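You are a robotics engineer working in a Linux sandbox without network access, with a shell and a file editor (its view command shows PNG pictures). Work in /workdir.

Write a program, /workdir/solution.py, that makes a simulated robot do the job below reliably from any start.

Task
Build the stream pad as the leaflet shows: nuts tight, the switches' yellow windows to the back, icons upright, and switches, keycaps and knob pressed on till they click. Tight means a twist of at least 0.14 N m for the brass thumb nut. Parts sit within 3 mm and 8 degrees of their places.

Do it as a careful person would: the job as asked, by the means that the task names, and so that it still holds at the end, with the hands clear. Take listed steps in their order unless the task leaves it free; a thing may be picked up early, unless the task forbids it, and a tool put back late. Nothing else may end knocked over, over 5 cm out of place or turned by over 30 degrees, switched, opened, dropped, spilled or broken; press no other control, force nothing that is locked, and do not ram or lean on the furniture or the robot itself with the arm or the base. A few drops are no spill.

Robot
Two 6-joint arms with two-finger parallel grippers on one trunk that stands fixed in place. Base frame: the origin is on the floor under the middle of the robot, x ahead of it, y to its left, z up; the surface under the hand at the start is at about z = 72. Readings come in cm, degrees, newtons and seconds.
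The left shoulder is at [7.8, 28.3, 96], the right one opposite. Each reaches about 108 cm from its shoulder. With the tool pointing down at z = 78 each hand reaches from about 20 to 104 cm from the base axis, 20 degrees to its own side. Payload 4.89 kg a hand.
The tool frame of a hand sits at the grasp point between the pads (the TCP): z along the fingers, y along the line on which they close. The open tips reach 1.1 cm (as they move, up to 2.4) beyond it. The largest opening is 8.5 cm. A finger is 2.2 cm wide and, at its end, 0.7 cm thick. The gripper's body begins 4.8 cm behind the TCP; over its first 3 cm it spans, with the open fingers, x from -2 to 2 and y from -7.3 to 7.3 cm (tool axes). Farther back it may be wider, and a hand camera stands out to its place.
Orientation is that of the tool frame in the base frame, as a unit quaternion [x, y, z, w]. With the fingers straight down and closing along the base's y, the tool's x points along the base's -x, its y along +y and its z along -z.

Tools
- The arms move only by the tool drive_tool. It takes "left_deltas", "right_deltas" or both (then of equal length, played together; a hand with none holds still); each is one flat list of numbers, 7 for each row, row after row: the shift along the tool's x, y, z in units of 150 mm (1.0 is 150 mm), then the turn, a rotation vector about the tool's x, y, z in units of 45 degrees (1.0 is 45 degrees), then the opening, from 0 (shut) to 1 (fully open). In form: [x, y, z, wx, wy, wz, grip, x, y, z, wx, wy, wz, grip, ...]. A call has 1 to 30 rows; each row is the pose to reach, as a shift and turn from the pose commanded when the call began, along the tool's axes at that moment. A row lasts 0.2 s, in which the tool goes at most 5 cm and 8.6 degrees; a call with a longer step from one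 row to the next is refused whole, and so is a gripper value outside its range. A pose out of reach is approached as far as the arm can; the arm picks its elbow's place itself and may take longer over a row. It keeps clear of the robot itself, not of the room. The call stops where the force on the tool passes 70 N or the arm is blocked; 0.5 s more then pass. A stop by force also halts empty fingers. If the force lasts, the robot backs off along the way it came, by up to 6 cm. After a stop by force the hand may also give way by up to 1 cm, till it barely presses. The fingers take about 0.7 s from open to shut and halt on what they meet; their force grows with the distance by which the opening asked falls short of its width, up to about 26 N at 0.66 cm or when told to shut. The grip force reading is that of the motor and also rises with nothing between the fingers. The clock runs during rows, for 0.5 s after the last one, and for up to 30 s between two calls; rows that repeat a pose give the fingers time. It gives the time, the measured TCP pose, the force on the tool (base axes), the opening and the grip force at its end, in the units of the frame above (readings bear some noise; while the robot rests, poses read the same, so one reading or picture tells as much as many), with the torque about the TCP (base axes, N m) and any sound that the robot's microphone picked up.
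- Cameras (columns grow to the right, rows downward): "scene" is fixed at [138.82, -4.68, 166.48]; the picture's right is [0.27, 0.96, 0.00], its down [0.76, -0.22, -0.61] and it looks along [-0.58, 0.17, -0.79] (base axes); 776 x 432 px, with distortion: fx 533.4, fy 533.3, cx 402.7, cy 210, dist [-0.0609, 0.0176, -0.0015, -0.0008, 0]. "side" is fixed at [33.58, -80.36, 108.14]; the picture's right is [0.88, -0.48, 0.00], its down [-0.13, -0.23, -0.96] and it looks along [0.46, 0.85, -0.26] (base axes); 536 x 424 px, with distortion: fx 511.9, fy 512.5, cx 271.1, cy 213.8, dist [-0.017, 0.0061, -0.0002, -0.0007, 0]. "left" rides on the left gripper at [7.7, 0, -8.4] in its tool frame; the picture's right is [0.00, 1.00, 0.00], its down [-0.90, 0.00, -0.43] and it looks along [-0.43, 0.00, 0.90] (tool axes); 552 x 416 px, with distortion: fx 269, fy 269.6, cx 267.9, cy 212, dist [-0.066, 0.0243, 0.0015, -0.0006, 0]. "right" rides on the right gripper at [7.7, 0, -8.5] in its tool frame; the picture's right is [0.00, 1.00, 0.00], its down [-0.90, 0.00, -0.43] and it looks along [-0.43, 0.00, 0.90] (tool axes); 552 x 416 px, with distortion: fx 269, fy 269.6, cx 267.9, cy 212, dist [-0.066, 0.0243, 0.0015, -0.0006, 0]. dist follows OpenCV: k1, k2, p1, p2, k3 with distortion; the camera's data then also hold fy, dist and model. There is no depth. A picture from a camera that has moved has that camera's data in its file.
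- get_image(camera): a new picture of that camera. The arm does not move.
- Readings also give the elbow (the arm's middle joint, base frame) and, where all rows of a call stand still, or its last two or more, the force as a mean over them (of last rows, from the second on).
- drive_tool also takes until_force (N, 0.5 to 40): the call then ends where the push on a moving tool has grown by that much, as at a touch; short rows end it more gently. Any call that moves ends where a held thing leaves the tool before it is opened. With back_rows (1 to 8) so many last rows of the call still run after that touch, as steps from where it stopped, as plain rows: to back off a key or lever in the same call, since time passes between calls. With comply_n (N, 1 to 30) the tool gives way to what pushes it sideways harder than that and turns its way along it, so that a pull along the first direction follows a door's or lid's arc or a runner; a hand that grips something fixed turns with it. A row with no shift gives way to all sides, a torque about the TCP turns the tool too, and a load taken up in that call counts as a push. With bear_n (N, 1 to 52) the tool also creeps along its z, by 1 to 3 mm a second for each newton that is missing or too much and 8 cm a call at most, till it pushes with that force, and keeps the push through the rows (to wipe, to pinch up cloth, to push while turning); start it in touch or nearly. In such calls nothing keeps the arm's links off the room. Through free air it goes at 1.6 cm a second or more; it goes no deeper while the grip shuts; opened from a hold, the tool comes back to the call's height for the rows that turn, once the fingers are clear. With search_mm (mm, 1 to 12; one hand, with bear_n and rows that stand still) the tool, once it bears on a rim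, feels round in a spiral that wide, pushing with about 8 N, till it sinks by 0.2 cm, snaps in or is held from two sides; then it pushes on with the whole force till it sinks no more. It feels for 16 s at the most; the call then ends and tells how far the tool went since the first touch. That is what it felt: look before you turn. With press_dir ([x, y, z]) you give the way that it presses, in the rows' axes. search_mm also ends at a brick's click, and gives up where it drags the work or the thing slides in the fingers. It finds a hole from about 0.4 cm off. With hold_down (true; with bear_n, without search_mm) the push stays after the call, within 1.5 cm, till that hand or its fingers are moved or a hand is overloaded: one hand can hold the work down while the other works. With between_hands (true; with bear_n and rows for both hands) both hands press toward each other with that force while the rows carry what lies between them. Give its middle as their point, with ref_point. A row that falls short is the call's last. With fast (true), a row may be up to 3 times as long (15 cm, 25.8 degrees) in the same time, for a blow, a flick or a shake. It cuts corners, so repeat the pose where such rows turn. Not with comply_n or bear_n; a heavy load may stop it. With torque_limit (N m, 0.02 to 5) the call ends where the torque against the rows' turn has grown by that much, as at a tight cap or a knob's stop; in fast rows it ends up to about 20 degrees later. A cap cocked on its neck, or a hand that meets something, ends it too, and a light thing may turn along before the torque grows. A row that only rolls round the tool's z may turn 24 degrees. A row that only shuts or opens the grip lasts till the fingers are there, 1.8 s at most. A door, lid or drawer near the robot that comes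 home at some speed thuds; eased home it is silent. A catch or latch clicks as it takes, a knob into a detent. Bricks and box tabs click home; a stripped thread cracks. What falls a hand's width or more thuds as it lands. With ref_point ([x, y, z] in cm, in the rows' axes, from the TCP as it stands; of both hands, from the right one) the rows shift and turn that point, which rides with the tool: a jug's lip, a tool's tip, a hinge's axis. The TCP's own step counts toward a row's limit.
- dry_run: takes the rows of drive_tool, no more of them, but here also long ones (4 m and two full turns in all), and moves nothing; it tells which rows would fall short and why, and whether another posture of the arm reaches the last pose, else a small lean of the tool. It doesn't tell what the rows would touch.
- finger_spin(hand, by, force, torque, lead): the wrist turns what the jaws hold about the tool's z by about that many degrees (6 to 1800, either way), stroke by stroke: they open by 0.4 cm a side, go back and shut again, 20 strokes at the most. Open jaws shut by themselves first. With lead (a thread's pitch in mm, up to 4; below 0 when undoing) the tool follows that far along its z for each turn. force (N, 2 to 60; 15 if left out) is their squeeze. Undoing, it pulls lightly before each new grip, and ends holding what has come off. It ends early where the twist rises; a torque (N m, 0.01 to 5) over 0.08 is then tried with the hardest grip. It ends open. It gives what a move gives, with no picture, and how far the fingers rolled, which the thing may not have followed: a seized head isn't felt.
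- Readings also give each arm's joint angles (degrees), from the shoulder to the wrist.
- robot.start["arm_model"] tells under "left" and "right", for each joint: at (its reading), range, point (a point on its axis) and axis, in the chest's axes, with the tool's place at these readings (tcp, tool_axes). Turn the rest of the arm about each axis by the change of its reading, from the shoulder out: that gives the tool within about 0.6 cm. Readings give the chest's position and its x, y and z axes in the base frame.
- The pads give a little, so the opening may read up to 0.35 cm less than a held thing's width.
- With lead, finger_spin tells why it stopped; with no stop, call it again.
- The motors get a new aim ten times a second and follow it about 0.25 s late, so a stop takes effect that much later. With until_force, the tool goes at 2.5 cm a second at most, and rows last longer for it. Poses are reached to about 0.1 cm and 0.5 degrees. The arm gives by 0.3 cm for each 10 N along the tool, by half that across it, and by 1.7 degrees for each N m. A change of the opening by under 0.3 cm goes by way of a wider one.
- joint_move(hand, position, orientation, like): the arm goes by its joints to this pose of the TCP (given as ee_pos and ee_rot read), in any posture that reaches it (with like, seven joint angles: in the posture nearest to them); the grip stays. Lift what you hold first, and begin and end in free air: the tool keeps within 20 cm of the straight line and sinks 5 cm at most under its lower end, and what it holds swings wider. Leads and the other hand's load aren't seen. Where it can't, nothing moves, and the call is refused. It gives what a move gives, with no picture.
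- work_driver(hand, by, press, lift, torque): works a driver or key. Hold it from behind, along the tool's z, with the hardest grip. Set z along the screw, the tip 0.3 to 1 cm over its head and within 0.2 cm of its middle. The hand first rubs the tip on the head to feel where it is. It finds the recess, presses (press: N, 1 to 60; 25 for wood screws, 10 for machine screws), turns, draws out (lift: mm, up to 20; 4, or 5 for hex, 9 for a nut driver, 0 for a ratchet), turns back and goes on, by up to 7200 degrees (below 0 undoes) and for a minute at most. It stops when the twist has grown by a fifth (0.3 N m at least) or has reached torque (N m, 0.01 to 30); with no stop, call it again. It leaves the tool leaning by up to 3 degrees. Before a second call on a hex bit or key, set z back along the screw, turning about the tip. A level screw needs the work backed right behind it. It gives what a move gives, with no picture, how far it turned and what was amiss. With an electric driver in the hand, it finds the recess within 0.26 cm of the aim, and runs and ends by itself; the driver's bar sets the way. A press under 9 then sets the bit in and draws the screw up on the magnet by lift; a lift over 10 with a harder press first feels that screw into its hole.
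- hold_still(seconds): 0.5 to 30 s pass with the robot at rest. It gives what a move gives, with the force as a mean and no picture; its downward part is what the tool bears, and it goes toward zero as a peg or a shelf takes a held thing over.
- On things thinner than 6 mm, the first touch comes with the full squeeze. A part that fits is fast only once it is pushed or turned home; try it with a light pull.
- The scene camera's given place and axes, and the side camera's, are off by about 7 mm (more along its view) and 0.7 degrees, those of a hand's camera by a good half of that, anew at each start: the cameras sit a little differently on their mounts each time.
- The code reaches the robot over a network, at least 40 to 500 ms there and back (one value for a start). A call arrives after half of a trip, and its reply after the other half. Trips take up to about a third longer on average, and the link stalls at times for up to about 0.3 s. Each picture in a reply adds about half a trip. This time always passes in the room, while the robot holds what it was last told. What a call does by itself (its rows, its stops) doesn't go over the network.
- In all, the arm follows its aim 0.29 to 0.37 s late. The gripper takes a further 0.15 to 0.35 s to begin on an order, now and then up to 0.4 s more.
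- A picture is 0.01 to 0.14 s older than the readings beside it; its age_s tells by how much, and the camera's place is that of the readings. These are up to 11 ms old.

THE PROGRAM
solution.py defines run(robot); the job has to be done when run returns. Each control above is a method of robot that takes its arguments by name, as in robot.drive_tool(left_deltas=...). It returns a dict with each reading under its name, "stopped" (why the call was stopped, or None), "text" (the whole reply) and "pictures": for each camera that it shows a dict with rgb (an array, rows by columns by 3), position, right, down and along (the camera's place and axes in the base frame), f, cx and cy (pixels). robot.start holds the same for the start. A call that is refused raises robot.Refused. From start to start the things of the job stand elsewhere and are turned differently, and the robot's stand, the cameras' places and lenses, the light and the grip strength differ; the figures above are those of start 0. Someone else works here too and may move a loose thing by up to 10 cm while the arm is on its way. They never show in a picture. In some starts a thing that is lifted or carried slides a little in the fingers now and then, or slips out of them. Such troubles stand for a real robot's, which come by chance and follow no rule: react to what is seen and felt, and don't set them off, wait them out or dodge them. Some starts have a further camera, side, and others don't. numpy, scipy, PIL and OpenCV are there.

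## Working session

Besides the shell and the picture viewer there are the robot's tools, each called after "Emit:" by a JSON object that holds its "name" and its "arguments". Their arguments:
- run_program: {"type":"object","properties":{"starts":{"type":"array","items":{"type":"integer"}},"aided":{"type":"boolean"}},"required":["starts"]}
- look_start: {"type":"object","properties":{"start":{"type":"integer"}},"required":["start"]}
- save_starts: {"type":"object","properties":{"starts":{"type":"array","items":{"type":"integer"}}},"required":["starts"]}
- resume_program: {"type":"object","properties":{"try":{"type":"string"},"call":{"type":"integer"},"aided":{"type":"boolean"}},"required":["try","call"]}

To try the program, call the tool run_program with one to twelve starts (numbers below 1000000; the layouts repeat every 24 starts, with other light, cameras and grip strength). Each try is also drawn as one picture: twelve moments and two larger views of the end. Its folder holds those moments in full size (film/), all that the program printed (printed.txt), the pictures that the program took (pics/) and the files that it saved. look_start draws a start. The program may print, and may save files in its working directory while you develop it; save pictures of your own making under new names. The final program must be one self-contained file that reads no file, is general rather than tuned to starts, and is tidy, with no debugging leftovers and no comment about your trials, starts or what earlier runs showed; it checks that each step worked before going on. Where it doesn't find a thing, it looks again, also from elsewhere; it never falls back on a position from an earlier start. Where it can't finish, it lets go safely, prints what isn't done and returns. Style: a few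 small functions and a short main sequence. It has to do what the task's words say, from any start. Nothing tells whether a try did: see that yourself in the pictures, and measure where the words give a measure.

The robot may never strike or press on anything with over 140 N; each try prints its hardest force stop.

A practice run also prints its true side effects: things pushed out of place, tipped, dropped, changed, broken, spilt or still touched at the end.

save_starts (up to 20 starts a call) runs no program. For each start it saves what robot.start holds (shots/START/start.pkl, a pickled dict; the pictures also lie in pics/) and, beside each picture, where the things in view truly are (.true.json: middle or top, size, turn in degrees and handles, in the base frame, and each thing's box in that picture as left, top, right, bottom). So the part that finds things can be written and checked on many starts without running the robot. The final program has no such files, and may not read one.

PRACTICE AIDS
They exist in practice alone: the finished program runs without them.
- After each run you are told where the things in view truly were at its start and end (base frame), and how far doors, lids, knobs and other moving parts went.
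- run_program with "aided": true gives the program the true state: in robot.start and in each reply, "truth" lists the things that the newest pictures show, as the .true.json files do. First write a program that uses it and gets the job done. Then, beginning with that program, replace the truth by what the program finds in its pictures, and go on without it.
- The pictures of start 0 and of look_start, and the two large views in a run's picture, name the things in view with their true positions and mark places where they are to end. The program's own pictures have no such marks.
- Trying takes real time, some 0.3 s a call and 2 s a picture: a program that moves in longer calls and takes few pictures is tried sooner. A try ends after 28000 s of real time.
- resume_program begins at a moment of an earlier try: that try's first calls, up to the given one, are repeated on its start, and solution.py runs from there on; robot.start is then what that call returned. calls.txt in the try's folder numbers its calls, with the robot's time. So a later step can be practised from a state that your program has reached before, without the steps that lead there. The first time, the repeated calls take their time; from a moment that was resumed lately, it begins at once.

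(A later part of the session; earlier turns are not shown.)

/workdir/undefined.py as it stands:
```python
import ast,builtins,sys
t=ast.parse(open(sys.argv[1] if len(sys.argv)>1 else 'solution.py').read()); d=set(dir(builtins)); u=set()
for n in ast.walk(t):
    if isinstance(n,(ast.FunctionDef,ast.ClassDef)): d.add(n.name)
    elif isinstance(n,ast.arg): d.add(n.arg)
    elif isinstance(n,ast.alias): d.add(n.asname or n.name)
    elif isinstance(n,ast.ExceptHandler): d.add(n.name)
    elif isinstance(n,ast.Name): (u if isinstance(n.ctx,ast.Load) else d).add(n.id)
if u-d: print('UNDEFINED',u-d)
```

```bash
cd /workdir && ls && wc -l src/*.py && cat mk.sh rep.sh last.sh
```

```text
__pycache__
base.py
dbg.py
e0.py
e1.py
e2.py
e21.py
e22.py
e23.py
e24.py
e25.py
e3.py
e4.py
ed.py
inject.py
last.sh
lib.py
mk.sh
pics
rep.sh
runs
shots
solution.py
src
src_v18
src_v19
start0
t1.py
t10.py
t11.py
t12.py
t13.py
t14.py
t15.py
t16.py
t17.py
t18.py
t19.py
t2.py
t20.py
t21.py
t22.py
t23.py
t24.py
t25.py
t26.py
t27.py
t28.py
t29.py
t3.py
t30.py
t4.py
t5.py
t6.py
t7.py
t8.py
t9.py
tmp
tools.py
undefined.py
vis.py
   63 src/a_base.py
   67 src/b_view.py
  139 src/c_hand.py
  107 src/d_shapes.py
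  133 src/e_fit.py
  153 src/f_slabs.py
   92 src/g_detect.py
  300 src/h_bench.py
  174 src/i_grasp.py
  205 src/j_steps.py
   73 src/k_main.py
 1506 total
#!/bin/bash
# usage: mk.sh [experiment.py] [rundir call] -> solution.py with the development harness
cd /workdir
python3 - "$2" "$3" > tmp/arm.py <<'P'
import pickle,sys
print('_ARM=',pickle.load(open('shots/0/start.pkl','rb'))['arm_model'])
from tools import records
print('_RESUME=',pickle.dumps([l for l in records('runs/'+sys.argv[1]) if l['tag']=='check' and l['n']==int(sys.argv[2])][0]) if sys.argv[1] else None)
P
cat src/*.py ${1:-e0.py} tmp/arm.py dbg.py > solution.py; python3 -m py_compile solution.py; python3 undefined.py; date
#!/bin/bash
# rep.sh prefix : troubles per run
for d in runs/$1_start*; do echo "== $d $(grep -a '! wall' $d/log.txt)"; grep -a '=====\|TROUBLE\|DROPPED\|pop\|Failure:\|Error' $d/log.txt | awk '/=====/{job=$3 $4 $5; next} {sub(/^! /,""); gsub(/  +/," "); print "  " job ": " substr($0,1,'${2:-105}')}' | grep -v 'TROUBLE deliberate'; done
#!/bin/bash
# last.sh dir [width] : main log lines;  add "v" as third argument for the moves too
cd /workdir; d=${1:-$(ls -d runs/* | tail -1)}; echo $d $(date +%H:%M)
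if [ "$3" = v ]; then grep -a '!' $d/log.txt; else grep -a '^!\|^ *File\|Error\|Failure\|heard: [^s]\|left the tool\|blocked' $d/log.txt; fi | cut -c1-${2:-130}
```

```bash
cd /workdir && cat src/a_base.py src/b_view.py src/c_hand.py
```

```text
"""Builds the stream pad: three layers, two nuts, seven switches, seven keycaps and the knob.

Lengths are in cm and angles in degrees, in the robot's base frame. A pose is a pair (place, axes).
"""
import copy
import itertools
import re

import cv2
import numpy as np
from scipy.optimize import least_squares
from scipy.spatial.transform import Rotation

X, Y, Z = np.eye(3)
DOWN = np.diag([-1.0, 1.0, -1.0])


class Trouble(Exception):
    """A step went wrong in a way that another attempt may mend."""


class Failure(Exception):
    """The job can't go on."""


def turn(vector):
    """The rotation matrix of a rotation vector in degrees."""
    return Rotation.from_rotvec(vector, degrees=True).as_matrix()


def turn_vector(matrix):
    return Rotation.from_matrix(matrix).as_rotvec(degrees=True)


def unit(v):
    return v / np.maximum(np.linalg.norm(v, axis=-1, keepdims=True), 1e-9)


def wrap(angle):
    return (angle + 180) % 360 - 180


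def angle_between(a, b):
    return np.degrees(np.arccos(np.clip(np.sum(unit(a) * unit(b), axis=-1), -1, 1)))


def swing(a, b):
    """The rotation vector of the shortest turn from direction a to direction b."""
    return unit(np.cross(a, b)) * angle_between(a, b)[..., None]


def heading(axes):
    return np.degrees(np.arctan2(axes[1, 0], axes[0, 0]))


def tool_axes(yaw, pitch=0.0):
    """Fingers down and turned by yaw; a positive pitch points them away from the hand's camera."""
    return turn(yaw * Z) @ turn(-pitch * Y) @ DOWN


def lean_and_yaw(axes):
    lean = swing(-Z, axes[:, 2])
    return lean, heading(turn(-lean) @ axes @ DOWN)


# ---------------------------------------------------------------- the cameras

LENS_PLACE = np.array([7.69, 0, -8.46])
LENS_TILT = 25.5
LENS_AXES = turn(-LENS_TILT * Y) @ turn(90 * Z)


def board_colour(rgb):
    """The colour of the grey work board in a picture; all other colours are told relative to it."""
    pixels = rgb[::3, ::3].reshape(-1, 3) + 1.0
    red, green, blue = pixels.T
    grey = (abs(red / green - 1) < 0.12) & (abs(blue / green - 1.07) < 0.2) & (abs(green - 135) < 62)
    return np.float32(np.median(pixels[grey], axis=0) if grey.sum() > 300 else (125, 127, 135))


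class View:
    """A picture from a hand's camera, perhaps paired with one taken before from the same place.

    All views of a hand share its correction of the camera's mount.
    """

    def __init__(self, picture, mount):
        self.rgb, self.mount, self.before = picture["rgb"], mount, None
        axes = np.c_[picture["right"], picture["down"], picture["along"]]
        self.given = np.array(picture["position"], float), Rotation.from_matrix(axes).as_matrix()
        self.focal = np.array([picture["f"], picture.get("fy", picture["f"])])
        self.centre = np.array([picture["cx"], picture["cy"]])
        self.distortion = np.array(picture.get("dist", np.zeros(5)), float)
        self.grey = board_colour(self.rgb)

    @property
    def pose(self):
        place, axes = self.given
        return place + axes @ self.mount[:3], axes @ turn(self.mount[3:])

    @property
    def tool(self):
        axes = self.given[1] @ LENS_AXES.T
        return self.given[0] - axes @ LENS_PLACE, axes

    def carried(self, was, now):
        """The view as if its camera had gone along with a thing from one pose to another."""
        view, motion = copy.copy(self), now[1] @ was[1].T
        view.given, view.before = (now[0] + motion @ (self.given[0] - was[0]), motion @ self.given[1]), None
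        return view

    def project(self, points):
        place, axes = self.pose
        local = (points - place) @ axes
        x, y = np.moveaxis(local[..., :2] / np.maximum(local[..., 2:], 0.1), -1, 0)
        k1, k2, p1, p2, k3 = self.distortion
        r = np.minimum(x * x + y * y, 3)
        gain = 1 + r * (k1 + r * (k2 + r * k3))
        bent = [x * gain + 2 * p1 * x * y + p2 * (r + 2 * x * x), y * gain + p1 * (r + 2 * y * y) + 2 * p2 * x * y]
        return np.stack(bent, -1) * self.focal + self.centre

    def colours(self, pixels):
        """The colours at a grid of pixel positions."""
        u, v = np.moveaxis(np.float32(pixels), -1, 0)
        return cv2.remap(self.rgb, u.copy(), v.copy(), cv2.INTER_CUBIC, borderMode=cv2.BORDER_REPLICATE) / self.grey


def aim_camera(target, axes, distance):
    """The tool's pose with these axes at which its camera faces the target from that far."""
    return target - axes @ (LENS_PLACE + distance * LENS_AXES[:, 2]), axes


# ---------------------------------------------------------------- the arms

FULL_OPENING = 8.5


def tip_reach(opening):
    """How far the fingertips stand beyond the TCP at this opening."""
    return np.interp(opening, [0, 1.7, 3.0, 4.2, 5.5, 7.0, 8.5], [2.41, 2.44, 2.35, 2.2, 1.97, 1.6, 1.08])


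class Hand:
    """One arm: its kinematics, its moves and its camera."""

    def __init__(self, robot, name):
        self.robot, self.name, self.reply = robot, name, robot.start
        model = robot.start["arm_model"][name]
        point, axis = np.array(model["point"]), np.array(model["axis"])
        self.base = point[0] + robot.start["chest position"]
        self.span = sum(np.linalg.norm(np.cross(point[b] - point[a], axis[1])) for a, b in ((1, 3), (3, 4)))
        self.offset = (point[5] - point[0]) @ axis[1]
        self.wrist = abs((point[6] - point[5]) @ axis[5])
        self.length = abs((model["tcp"] - point[5]) @ axis[6])
        self.mount, self.bias, self.biases = np.zeros(6), np.zeros(3), []
        self.aim, self.opening, self.load, self.clicks = self.pose, FULL_OPENING, [], 0

    def look(self):
        """Take a picture. The camera's place also shows by how much the tool's reading is off."""
        view = View(self.robot.get_image(camera=self.name)["pictures"][self.name], self.mount)
        self.biases.append(view.tool[0] - self.read("ee_pos"))
        bias = np.median(self.biases[-9:], axis=0)
        self.aim, self.bias = (self.aim[0] + bias - self.bias, self.aim[1]), bias
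        return view

    def read(self, key):
        return np.array(self.reply[f"{self.name}_{key}"])

    @property
    def pose(self):
        return self.read("ee_pos") + self.bias, Rotation.from_quat(self.read("ee_rot")).as_matrix()

    @property
    def width(self):
        return float(self.read("grip_width"))

    def posture(self, place, axes):
        """The stretch that the arm has left at a pose, its heading and the wrist's roll."""
        wrist = place - self.length * axes[:, 2] - self.base
        pan = np.arctan2(wrist[1], wrist[0]) - np.arcsin(np.clip(self.offset / np.hypot(*wrist[:2]), -1, 1))
        side = np.array([-np.sin(pan), np.cos(pan), 0])
        link = unit(np.cross(axes[:, 2], side))
        slack = self.span - np.linalg.norm(wrist - self.wrist * link - self.offset * side)
        return slack, np.degrees(pan), np.degrees(np.arctan2(-link @ axes[:, 1], -link @ axes[:, 0]))

    def reaches(self, place, axes, margin=0.6):
        slack, pan, roll = self.posture(place, axes)
        sideways = abs(axes[:, 2] @ turn(pan * Z)[:, 1])
        return slack > margin and abs(roll) < 170 and sideways < 0.88

    def call(self, control, **arguments):
        """Use one of the robot's controls and count the parts heard to snap in or pop out. Returns the reply's text."""
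        try:
            self.reply = getattr(self.robot, control)(**arguments)
        except self.robot.Refused as refusal:
            raise Trouble(f"the {self.name} hand refused a move: {refusal}") from None
        text = self.reply["text"]
        heard = " ".join(re.findall(r"heard:.*", text))
        self.clicks += heard.count("snap") - heard.count("pop")
        if self.load and ("left the tool" in text or self.width < 0.5):
            self.aim, self.load = self.pose, []
            raise Trouble("it slipped out of the fingers")
        return text

    def drive(self, poses, **options):
        """Play poses as rows. Returns why the call ended early, if it did."""
        place, axes = self.aim
        rows = [np.r_[axes.T @ (p - place) / 15, turn_vector(axes.T @ a) / 45, self.opening / FULL_OPENING]
                for p, a in poses]
        text = self.call("drive_tool", **{self.name + "_deltas": np.ravel(rows).tolist()}, **options)
        fell_short = "out of reach" in text and np.linalg.norm(self.pose[0] - poses[-1][0]) > 0.5
        short = self.reply["stopped"] or ("out of reach" if fell_short else None)
        self.aim = self.pose if short or "bear_n" in options else poses[-1]
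        return short

    def line(self, first, last, step=4.8, sweep=8.4):
        """Poses along a straight line; the wrist rolls the way round that its joint allows."""
        (start, start_axes), (place, axes) = first, last
        (lean0, yaw0), (lean1, yaw1) = lean_and_yaw(start_axes), lean_and_yaw(axes)
        (_, pan0, roll0), (_, pan1, roll1) = self.posture(*first), self.posture(*last)
        expected = roll1 - roll0 + pan1 - pan0
        spin = expected + wrap(yaw1 - yaw0 - expected)
        lean = np.linalg.norm(lean1 - lean0)
        count = int(max(np.linalg.norm(place - start) / step, (abs(spin) + lean) / sweep)) + 1
        return [(start + (place - start) * u, turn(lean0 + (lean1 - lean0) * u) @ tool_axes(yaw0 + spin * u))
                for u in np.arange(1, count + 1) / count]

    def move(self, place=None, axes=None, brisk=False):
        place = self.aim[0] if place is None else np.array(place, float)
        axes = self.aim[1] if axes is None else axes
        poses = self.line(self.aim, (place, axes), *((7, 18) if brisk else ()))
        for first in range(0, len(poses), 30):
            short = self.drive(poses[first:first + 30], **({"fast": True} if brisk else {}))
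            if short:
                raise Trouble(f"{self.name} hand: {short}")

    def grip(self, opening):
        self.opening = float(np.clip(opening, 0, FULL_OPENING))
        self.drive([self.aim])

    def settle(self, place, axes, within=0.04):
        """Move to a pose and take out what the arm misses it by."""
        self.move(place, axes)
        for _ in range(3):
            miss = place - self.pose[0]
            if np.abs(miss).max() < within:
                break
            self.move(self.aim[0] + miss * 0.8)

    def feel(self, shift, force, step=0.2):
        """Move until something pushes back. Returns whether it did."""
        return bool(self.drive(self.line(self.aim, (self.aim[0] + shift, self.aim[1]), step), until_force=force))

    def sink(self, height, force):
        """Go straight down to a height, unless something pushes back first."""
        for _ in range(3):
            way = height - self.pose[0][2]
            if way > -0.05 or self.feel(way * Z, force, 0.1):
                break

    def search(self, force=10):
        """Feel round for the hole under what the hand holds, and push it in."""
        self.drive([self.aim] * 3, bear_n=force, search_mm=3)

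    def let_go(self, gap, rise):
        self.load = []
        self.grip(self.width + gap)
        if rise:
            self.move(self.aim[0] + rise * Z)
```

```bash
cd /workdir && cat src/d_shapes.py src/e_fit.py src/f_slabs.py
```

```text
# ---------------------------------------------------------------- what the small parts look like

# Each material runs from its colour in shade to its colour in full light, relative to the board's.
MATERIALS = {
    "black": [(0.08, 0.08, 0.08), (0.5, 0.5, 0.47)],
    "ink": [(0.1, 0.1, 0.1), (0.5, 0.47, 0.42), (0.8, 0.65, 0.62)],
    "white": [(1.4, 1.33, 1.27), (2.35, 2.28, 2.15)],
    "housing": [(0.75, 0.74, 0.7), (1.9, 1.87, 1.75)],
    "steel": [(0.55, 0.55, 0.47), (1.0, 0.95, 0.9), (2.3, 2.25, 2.1)],
    "window": [(1.45, 1.05, 0.3), (2.0, 1.55, 0.55), (2.1, 1.75, 1.1), (1.5, 1.2, 0.65)],
    "stem": [(0.8, 0.22, 0.19), (1.2, 0.42, 0.37), (1.35, 0.68, 0.62), (1.6, 0.95, 0.88)],
    "brass": [(0.35, 0.32, 0.08), (0.6, 0.48, 0.22), (0.7, 0.48, 0.13), (1.1, 0.78, 0.27), (1.9, 1.45, 0.55), (2.2, 2.1, 1.8)],
    "red": [(0.7, 0.2, 0.19), (1.07, 0.32, 0.28), (1.55, 0.55, 0.49), (1.75, 0.75, 0.67)],
    "orange": [(0.9, 0.44, 0.16), (1.25, 0.63, 0.23), (2.1, 1.15, 0.55)],
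    "yellow": [(0.9, 0.71, 0.2), (2.15, 1.77, 0.65)],
    "green": [(0.22, 0.5, 0.28), (0.85, 1.65, 0.97)],
    "blue": [(0.23, 0.4, 0.65), (0.38, 0.64, 1.03), (0.72, 1.08, 1.68)],
    "purple": [(0.46, 0.32, 0.6), (1.33, 0.97, 1.66)],
    "pink": [(0.9, 0.51, 0.55), (2.1, 1.33, 1.38)],
}

# The icons' outlines in mm, to the right and upward on an upright keycap.
ICONS = {
    "yellow": [(-4.7, 1), (-3.4, 3.4), (0, 4.3), (3.4, 3.4), (4.7, 1), (3.4, -1.4), (-0.8, -2.4), (-3.8, -4.6), (-3.2, -1.5)],
    "orange": [(0, 5), (4.4, -0.2), (1.7, -0.2), (1.7, -4.7), (-1.7, -4.7), (-1.7, -0.2), (-4.4, -0.2)],
    "red": [(-4.9, 2.8), (1.6, 2.8), (1.8, 0.4), (5, 2.9), (5, -2.9), (1.8, -0.4), (1.6, -2.8), (-4.9, -2.8)],
    "pink": [(0, 3), (2.2, 4.3), (4.4, 3), (4.6, 0.8), (0, -4.7), (-4.6, 0.8), (-4.4, 3), (-2.2, 4.3)],
    "purple": [(-0.4, 5), (4, 2.6), (4, 1.4), (1.1, 1.6), (1.1, -3.4), (-1.3, -5), (-3.7, -3.4), (-3, -1), (-0.4, -0.5)],
    "blue": [(-4.8, 1.7), (-2, 1.7), (1.7, 4.6), (1.7, 1), (4.3, 2), (4.3, -2), (1.7, -1), (1.7, -4.6), (-2, -1.7), (-4.8, -1.7)],
    "green": [(-3, 4.4), (4.6, 0), (-3, -4.4)],
}


def sphere_points(count):
    k = np.arange(count) + 0.5
    z, angle = 1 - 2 * k / count, k * np.pi * (3 - 5 ** 0.5)
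    return np.c_[np.sqrt(1 - z * z) * np.cos(angle), np.sqrt(1 - z * z) * np.sin(angle), z]


DIRECTIONS = np.float32(sphere_points(160))


class Shape:
    """A square or round part as a cloud of surface points about its middle; x is its back and z its top.

    The profile lists (half width, height, material up to here) from the middle of the foot to that of the top.
    A mark is (material, height, outline); a rim is (half width, height, facing up or down) and shows as an edge.
    """

    def __init__(self, square, profile, rims, marks=(), spacing=0.09):
        self.square, self.height, self.rims = square, profile[-1][1], rims
        self.radii, self.levels = np.array([row[:2] for row in profile]).T - [[0], [self.height / 2]]
        steps = list(zip(profile, profile[1:])) + [((r + up * 0.04, z), (r - up * 0.04, z, "edge")) for r, z, up in rims]
        rings = [ring for step in steps for ring in self.rings(*step, spacing)]
        points, normals, names = (np.concatenate(column) for column in zip(*rings))
        for name, level, outline in marks:
            inside = [cv2.pointPolygonTest(np.float32(outline) / 10, (-y, x), False) > 0 for x, y, _ in points]
            names[inside & (abs(points[:, 2] + self.height / 2 - level) < 0.01) & (names != "edge")] = name
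        order = np.random.default_rng(0).permutation(len(points))
        self.points, self.normals = np.float32(points[order]), np.float32(normals[order])
        self.materials, self.material = np.unique(names[order], return_inverse=True)
        ahead = self.points + 0.3 * spacing * unit(self.normals)
        self.seen = ~np.any([self.contains(ahead + d * DIRECTIONS[:, None]) for d in (0.1, 0.25, 0.45, 0.7)], axis=0)

    def rings(self, start, end, spacing):
        """Rings of points on one step of the profile, with normals as long as the area they stand for."""
        (r0, z0, *_), (r1, z1, material) = start, end
        rows = max(round(np.hypot(r1 - r0, z1 - z0) / spacing), 1)
        for share in (np.arange(rows) + 0.5) / rows:
            r, z = r0 + (r1 - r0) * share, z0 + (z1 - z0) * share - self.height / 2
            count = 4 * max(round(2 * r / spacing), 1)
            angle = (np.arange(count) + 0.5) / count * 2 * np.pi
            facing = np.pi / 2 * (angle // (np.pi / 2) + 1) if self.square else angle
            across = r * (angle % (np.pi / 2) / (np.pi / 4) - 1) * self.square
            out, along = np.c_[np.cos(facing), np.sin(facing)], np.c_[-np.sin(facing), np.cos(facing)]
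            share_of_ring = r * (8 if self.square else 2 * np.pi) / count / rows
            yield (np.c_[r * out + across[:, None] * along, np.full(count, z)],
                   np.c_[(z1 - z0) * out, np.full(count, r0 - r1)] * share_of_ring, np.full(count, material, "U8"))

    def half_width(self, level):
        return np.interp(level, self.levels + 1e-6 * np.arange(len(self.levels)), self.radii, left=0, right=0)

    def contains(self, points):
        return np.linalg.norm(points[..., :2], np.inf if self.square else 2, -1) < self.half_width(points[..., 2])


def keycap(colour):
    ink = "ink" if colour in ("yellow", "pink") else "white"
    return Shape(True, [(0, 0, ""), (0.9, 0, colour), (0.76, 0.95, colour), (0, 0.95, colour)],
                 [(0.76, 0.95, 1), (0.9, 0, -1)], [(ink, 0.95, ICONS[colour])])


SHAPES = {
    "switch": Shape(True, [(0, 0, ""), (0.58, 0, "black"), (0.69, 0.2, "black"), (0.69, 0.5, "black"),
                           (0.78, 0.5, "black"), (0.78, 0.6, "black"), (0.74, 0.6, "black"), (0.68, 1.17, "housing"),
                           (0.17, 1.17, "white"), (0.17, 1.6, "stem"), (0, 1.6, "stem")], [(0.68, 1.17, 1)],
                    [("stem", 1.17, [(-3.6, -2.8), (3.6, -2.8), (3.6, 2.8), (-3.6, 2.8)]),
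                     ("window", 1.17, [(-4.8, 3.8), (4.8, 3.8), (4.8, 6.8), (-4.8, 6.8)])]),
    "nut": Shape(False, [(0, 0, ""), (0.65, 0, "brass"), (0.65, 0.5, "brass"), (1.1, 0.5, "brass"),
                         (1.1, 1.4, "brass"), (0, 1.4, "brass")],
                 [(1.07, 1.4, 1), (0.27, 1.4, 1), (0.65, 0, -1), (1.07, 0.5, -1)]),
    "knob": Shape(False, [(0, 0, ""), (0.95, 0, "black"), (0.92, 1.6, "black"), (0.75, 1.7, "black"),
                          (0, 1.7, "steel")], [(0.75, 1.7, 1)]),
    **{colour: keycap(colour) for colour in ICONS},
}


# ---------------------------------------------------------------- measuring a part's pose

def tones(colours):
    """Colours as brightness and two tints, scaled so that a distance of one is a visible difference."""
    red, green, blue = np.moveaxis(colours, -1, 0)
    light = (red + green + blue) / 3 + 0.35
    return np.float32(np.stack([np.log(light) / 0.11, (red - green) / light / 0.085, (blue - green) / light / 0.085], -1))


def likeness(picture, samples):
    """For each pixel, how like the nearest of the sample colours it is, from 0 to 1."""
    picture, samples = tones(picture), tones(np.array(samples))
    squares = (picture ** 2).sum(-1) + np.min((samples ** 2).sum(-1) - 2 * picture @ samples.T, axis=-1)
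    return 1 / (1 + squares / 3) ** 3


def shades(material, view, lights=(1,)):
    stops = np.array(MATERIALS[material])
    ramps = [np.linspace(a, b, 7) * light for a, b in zip(stops, stops[1:]) for light in lights]
    return np.minimum(np.concatenate(ramps), 255 / view.grey)


def like_common(picture, samples):
    """For each pixel, how like one of the commonest colours among the samples it is, in light or shade."""
    cv2.setRNGSeed(0)
    _, labels, palette = cv2.kmeans(samples, 8, None, (cv2.TERM_CRITERIA_MAX_ITER, 8, 0), 1, cv2.KMEANS_PP_CENTERS)
    shares = np.minimum(np.bincount(labels.ravel(), minlength=8) / len(samples) * 10, 1)
    return np.max([share * likeness(picture, np.outer((0.7, 0.85, 1), colour))
                   for share, colour in zip(shares, palette)], axis=0)


def like_before(picture, before, slack):
    """For each pixel, how like the bare board it is, or like what was within so many pixels of it before."""
    now, then, window = tones(picture), tones(before), np.ones((2 * slack + 1,) * 2)
    squares = ((now - np.clip(now, cv2.erode(then, window) - (2, 0, 0), cv2.dilate(then, window))) ** 2).sum(-1)
    return np.maximum(1 / (1 + squares / 3) ** 3, likeness(picture, np.outer(np.arange(0.7, 1.2, 0.1), (1, 1, 1))))


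class Sight:
    """The patch of a view round a point, and how much each of its pixels speaks for each material."""
    HALF, PIXEL = 2.9, 0.04

    def __init__(self, view, middle, shaded=False):
        self.view, self.eye, self.lights = view, view.pose[0], (1, 0.7, 0.45) if shaded or view.before else (1,)
        self.range, ahead = np.linalg.norm(middle - self.eye), unit(middle - self.eye)
        down = unit(np.cross(ahead, view.pose[1][:, 0]))
        self.axes = np.c_[np.cross(down, ahead), down, ahead]
        ticks = np.arange(-self.HALF, self.HALF + 0.01, self.PIXEL)
        grid = np.stack(np.meshgrid(ticks, ticks), -1)
        points, self.radius = middle + grid @ self.axes.T[:2], np.linalg.norm(grid, axis=-1)
        self.colours = view.colours(view.project(points))
        if view.before:
            self.ground = like_before(self.colours, view.before.colours(view.before.project(points)), 1)
        else:
            self.ground = like_common(self.colours, self.colours[::3, ::3][abs(self.radius[::3, ::3] - 2.35) < 0.55])
        slope = np.linalg.norm(np.gradient(cv2.GaussianBlur(tones(self.colours), (0, 0), 1), axis=(0, 1)), axis=(0, 3))
        usual = cv2.GaussianBlur(slope, (0, 0), 4)
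        self.edges = 4 * (slope - usual) / (usual + 0.3)
        self.maps = {}

    def evidence(self, shape):
        if shape not in self.maps:
            likes = {name: likeness(self.colours, shades(name, self.view, self.lights))
                     for name in shape.materials if name != "edge"}
            likeliest = np.max([self.ground, *likes.values()], axis=0) + 0.03
            votes = [(likes[name] - self.ground) / likeliest if name in likes else self.edges for name in shape.materials]
            self.maps[shape] = np.float32([cv2.GaussianBlur(vote, (0, 0), 0.9) for vote in votes])
        return self.maps[shape]

    def score(self, shape, places, turns, count=None):
        """The area in square cm over which the picture agrees with each pose, less that where it doesn't."""
        points, normals, maps = shape.points[:count], shape.normals[:count], self.evidence(shape)
        toward = np.float32(unit(((self.eye - places)[:, None] @ turns)[:, 0]))
        areas = np.maximum(toward @ normals.T, 0) * shape.seen[np.argmax(toward @ DIRECTIONS.T, 1), :count]
        local = np.float32(self.axes.T @ turns) @ points.T + np.float32((places - self.eye) @ self.axes)[..., None]
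        scale = np.float32(self.range) / local[:, 2]
        u, v = (np.clip((local[:, k] * scale + self.HALF) / self.PIXEL + 0.5, 0, len(maps[0]) - 1).astype(np.int32)
                for k in (0, 1))
        votes = maps[shape.material[:count], v, u]
        return (votes * areas * scale ** 2).sum(1) * len(shape.points) / len(points)


def total_score(sights, shape, places, turns, count=None):
    return np.mean([sight.score(shape, places, turns, count) for sight in sights], axis=0)


def climb(sights, shape, places, turns, steps, shifts=(X, Y, Z), spins=(X, Y, Z), count=None, brood=24):
    """Improve each pose by ever smaller random steps along the given shifts and about the given axes."""
    rng = np.random.default_rng(0)
    for step in steps:
        shift = rng.normal(size=(len(places), brood, len(shifts))) @ shifts * step
        spin = rng.normal(size=(len(places), brood, len(spins))) @ spins * step * 70
        shift[:, 0] = spin[:, 0] = 0
        tried = (places[:, None] + shift).reshape(-1, 3), turn(spin.reshape(-1, 3)) @ turns.repeat(brood, 0)
        scores = total_score(sights, shape, *tried, count).reshape(-1, brood)
        weights = np.exp(-np.argsort(np.argsort(-scores), 1) / (0.12 * brood))[..., None]
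        weights /= weights.sum(1, keepdims=True)
        places, turns = places + (weights * shift).sum(1), turn((weights * spin).sum(1)) @ turns
    scores = total_score(sights, shape, places, turns, count)
    order = np.argsort(-scores)
    return scores[order], places[order], turns[order]


def best_quarter(sights, shape, places, turns):
    """The poses, each turned about its own z by the number of right angles that fits best."""
    turns = turns[:, None] @ turn(np.outer((0, 90, 180, 270), Z))
    scores = total_score(sights, shape, places.repeat(4, 0), turns.reshape(-1, 3, 3)).reshape(-1, 4)
    return places, turns[np.arange(len(places)), scores.argmax(1)]


def fit_upright(sights, shape, middle):
    """The score and the pose that best explain the sights if the part stands upright at that height."""
    turns = turn(np.outer(np.arange(0, 90, 15), Z))
    places = np.tile(middle, (len(turns), 1))
    _, places, turns = climb(sights, shape, places, turns, np.geomspace(0.3, 0.08, 6), (X, Y), (Z,), 400)
    poses = best_quarter(sights, shape, places[:3], turns[:3])
    return [column[0] for column in climb(sights, shape, *poses, np.geomspace(0.08, 0.015, 8), (X, Y), (Z,))]


def fit_pose(sights, shape, middle, shifts=(X, Y, Z)):
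    """The score and the pose that best explain the sights, however the part lies."""
    tops = turn(swing(Z, np.r_[[Z], sphere_points(60)]))
    turns = tops[:, None] @ turn(np.outer(np.arange(0, 360, 22.5) if shape.square else [0], Z))
    places = np.tile(middle, (len(tops), 1))
    scores = total_score(sights, shape, places.repeat(turns.shape[1], 0), turns.reshape(-1, 3, 3), 300)
    turns = turns[np.arange(len(tops)), scores.reshape(len(tops), -1).argmax(1)]
    _, places, turns = climb(sights, shape, places, turns, np.geomspace(0.25, 0.1, 6), shifts, count=300)
    poses = best_quarter(sights, shape, places[:16], turns[:16])
    _, places, turns = climb(sights, shape, *poses, np.geomspace(0.1, 0.05, 5), shifts)
    poses = best_quarter(sights, shape, places[:3], turns[:3])
    return [column[0] for column in climb(sights, shape, *poses, np.geomspace(0.05, 0.015, 8), shifts)]


# ---------------------------------------------------------------- measuring the flat things

class Slab:
    """A flat, oblong thing, posed by the middle of its top. A hole or rim is (x, y, height, half width, is round)."""

    def __init__(self, size, rise, colour, holes=(), ground=(1, 1, 1)):
        self.half, self.thickness, self.rise = np.array(size[:2]) / 2, size[2], rise
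        self.colour, self.ground, self.holes = colour, ground, list(holes)
        self.points, self.directions = self.edges()

    def template(self, step):
        x, y = np.meshgrid(*(ticks(half + 1, step) for half in self.half), indexing="ij")
        image = np.where(((abs(x) < self.half[0]) & (abs(y) < self.half[1]))[..., None], self.colour, self.ground)
        for hx, hy, _, half, _ in self.holes:
            image[np.maximum(abs(x - hx), abs(y - hy)) < half] = 0.3
        return cv2.GaussianBlur(np.float32(image), (0, 0), 0.7)

    def edges(self):
        """Points on the outline and on the rims, and the edge's direction at each."""
        rows = []
        for *middle, half, is_round in [(0, 0, 0, self.half, False)] + self.holes:
            half = np.r_[half * np.ones(2), 0]
            for out, along in turn(np.outer(np.arange(0, 360, 30 if is_round else 90), Z)).transpose(0, 2, 1)[:, :2]:
                spots = [0] if is_round else ticks(abs(along) @ half - 0.25, 0.25)
                rows += [np.r_[middle + out * half + along * spot, along] for spot in spots]
        return np.hsplit(np.array(rows), 2)


def ticks(half, step):
    return np.arange(-(half // step), half // step + 1) * step


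KEYS = [(x, y) for x in (1.2, -1.2) for y in (-3.6, -1.2, 1.2, 3.6)]
STUDS = [(0, 7), (0, -7)]
STUD_HOLES = [(*stud, 0, 0.29, True) for stud in STUDS]
KEY_HOLES = [(*key, 0, 0.71, False) for key in KEYS]
TABLE_COLOUR = (0.62, 0.78, 0.6)
BOARD = Slab((32, 76, 0.9), 0, (1, 1, 1), ground=TABLE_COLOUR)
CASE = Slab((6.95, 17.3, 1.6), 1.6, (0.35, 0.65, 1.2))
HOLDER = Slab((7.2, 14.4, 1.18), 1.18, (1.7, 1.65, 1.5), [(1.5 * x, 1.5 * y, 0, 0.72, False) for x, y in KEYS])
TRAY = Slab((18, 15, 3.5), 2.6, (1.7, 1.4, 0.4), ground=TABLE_COLOUR)
CIRCUIT = Slab((5.4, 16, 0.16), 1.14, (0.65, 1.05, 0.72), STUD_HOLES)
FOAM = Slab((5.4, 16, 0.33), 1.33, (0.48, 0.48, 0.46), STUD_HOLES + [(*key, 0, 0.88, False) for key in KEYS])
PLATE = Slab((5.4, 16, 0.15), 1.15, (1.4, 1.38, 1.3), STUD_HOLES + [(*KEYS[0], 0, 0.4, True)] + KEY_HOLES[1:])
LAYERS = (CIRCUIT, FOAM, PLATE)
CLEAR_ROWS = 245


def plan_view(views, middle, half, step):
    """The level plane round a point, pieced together from the views; rows run along x and columns along y."""
    x, y = np.meshgrid(ticks(half[0], step), ticks(half[1], step), indexing="ij")
    points = middle + np.stack([x, y, 0 * x], -1)
    pixels = [view.project(points) for view in views]
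    nearest = np.argmin([abs(p[..., 1] - CLEAR_ROWS / 2 - 10) for p in pixels], axis=0)
    return sum(view.colours(p) * (nearest == k)[..., None] for k, (view, p) in enumerate(zip(views, pixels)))


def spot(views, slab, middle, half, step=0.2, yaws=range(-24, 25, 3)):
    """Search round a point for a slab. Returns how well its picture matches, and its pose."""
    image, template = tones(plan_view(views, middle, half, step)), tones(slab.template(step))
    centre, best = (np.array(image.shape[:2]) - 1) / 2, (-1, None)
    for yaw in yaws:
        spin = cv2.getRotationMatrix2D(centre[::-1], -yaw, 1)
        turned = cv2.warpAffine(image, spin, image.shape[1::-1], borderMode=cv2.BORDER_REPLICATE)
        _, match, _, corner = cv2.minMaxLoc(cv2.matchTemplate(turned, template, cv2.TM_CCOEFF_NORMED))
        if match > best[0]:
            offset = (corner[::-1] + (np.array(template.shape[:2]) - 1) / 2 - centre) * step
            best = match, (middle + turn(yaw * Z) @ np.r_[offset, 0], turn(yaw * Z))
    return best


def find_edges(view, slab, pose, reach):
    """The slab's edge points that show near where the pose puts them, their pixels and the edges' normals."""
    points, directions = slab.points, slab.directions
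    pixels = view.project(pose[0] + points @ pose[1].T)
    along = unit(view.project(pose[0] + (points + 0.01 * directions) @ pose[1].T) - pixels)
    across, offsets = along[:, ::-1] * (1, -1), ticks(reach + 1, 0.25)
    strips = sum(view.colours((pixels + k * along)[:, None] + offsets[:, None] * across[:, None]) for k in (-1, 0, 1))
    if slab is CASE:
        strips = 3 * strips / strips.mean(2, keepdims=True)
    change = np.linalg.norm(strips[:, 6:] - strips[:, :-6], axis=2) / 3
    peak = np.clip(change.argmax(1), 1, change.shape[1] - 2)
    before, top, after = (change[np.arange(len(peak)), peak + k] for k in (-1, 0, 1))
    found = pixels + across * (offsets[peak + 3] + (before - after) / (before - 2 * top + after - 1e-6) / 8)[:, None]
    good = (top > 0.13) & (top >= before) & (top >= after) & (abs(pixels - view.centre) < view.centre - 12).all(1)
    return view, points[good], found[good], across[good]


def edge_misses(edges, pose):
    return np.concatenate([np.sum((view.project(pose[0] + points @ pose[1].T) - found) * across, 1)
                           for view, points, found, across in edges])


def moved(pose, values, shifts, spins):
    return pose[0] + values[:len(shifts)] @ shifts, turn(values[len(shifts):] @ spins) @ pose[1]


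def refine(views, slab, pose, shifts=(X, Y), spins=(Z,), reaches=(5, 3, 1.5)):
    """Fit a slab's pose to its edges. Returns the share of its edges that were found in place, and the pose."""
    for reach in reaches:
        edges = [find_edges(view, slab, pose, reach) for view in views]
        fit = least_squares(lambda v: np.r_[edge_misses(edges, moved(pose, v, shifts, spins)), 0.1 * v],
                            np.zeros(len(shifts) + len(spins)), loss="cauchy", f_scale=reach / 4)
        pose = moved(pose, fit.x, shifts, spins)
    return np.sum(abs(edge_misses(edges, pose)) < 0.7) / len(slab.points) / len(views), pose


def has_colour(views, slab, pose):
    """Whether much of the slab's border at that pose looks more like it than like any other piece of the pad."""
    border = np.array([(side * (slab.half[0] - 0.35), y, 0) for side in (-1, 1) for y in range(-7, 8)])
    seen = tones(np.concatenate([view.colours(view.project(pose[0] + border @ pose[1].T)[None]) for view in views]))
    pieces = (CASE, *LAYERS)
    nearest = np.argmin([np.linalg.norm(seen - tones(np.array(piece.colour)), axis=-1) for piece in pieces], axis=0)
    return np.mean(nearest == pieces.index(slab)) > 0.3


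def fit_slab(views, slab, pose, reaches=(5, 3, 1.5)):
    """Like refine. A layer may also turn out to lie higher or aslant; a slab of the wrong colour counts for nothing."""
    share, pose = refine(views, slab, pose, reaches=reaches)
    if slab is not CASE:
        free = refine(views, slab, pose, (X, Y, Z), (X, Y, Z), reaches)
        log("!   level %.2f free %.2f" % (share, free[0]), free[1][0] - pose[0], turn_vector(free[1][1]))
        share, pose = free if free[0] > 1.1 * share + 0.08 else (share, pose)
    return share * has_colour(views, slab, pose), pose


def search_slab(views, slab, topmost, middle, level):
    """The best fit of a slab, known by what lies topmost on it, that has been moved or dropped round a point."""
    fits = []
    for height in [middle[2]] if slab is CASE else level + np.array([0.2, 1.3, 2.5, 3.6]):
        _, (place, axes) = spot(views, topmost, np.r_[middle[:2], height], (22, 22), 0.25, range(-60, 61, 5))
        for slope in [0] if slab is CASE else (0, -12, 12):
            fits.append(fit_slab(views, slab, (place, axes @ turn(slope * X)), (10, 6, 3, 1.5)))
    return max(fits, key=lambda fit: fit[0])


def fit_mount(views, slab, pose):
    """Correct the camera's mount so that all views agree on the slab. Returns the median miss and the slab's pose."""
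    mount = views[0].mount
    poses = [refine([view], slab, spot([view], slab, pose[0], slab.half + 3.5, 0.12)[1])[1] for view in views]
    for _ in range(3):
        edges = [find_edges(view, slab, seen, 1.5) for view, seen in zip(views, poses)]

        def all_misses(values):
            mount[:] = values[:6]
            return np.r_[edge_misses(edges, moved(pose, values[6:], np.eye(3), [Z])), 2 * mount]

        fit = least_squares(all_misses, np.r_[mount, np.zeros(4)], loss="soft_l1", f_scale=0.3)
        mount[:], pose = fit.x[:6], moved(pose, fit.x[6:], np.eye(3), [Z])
        poses = [pose] * len(views)
    return np.median(abs(fit.fun)), pose
```

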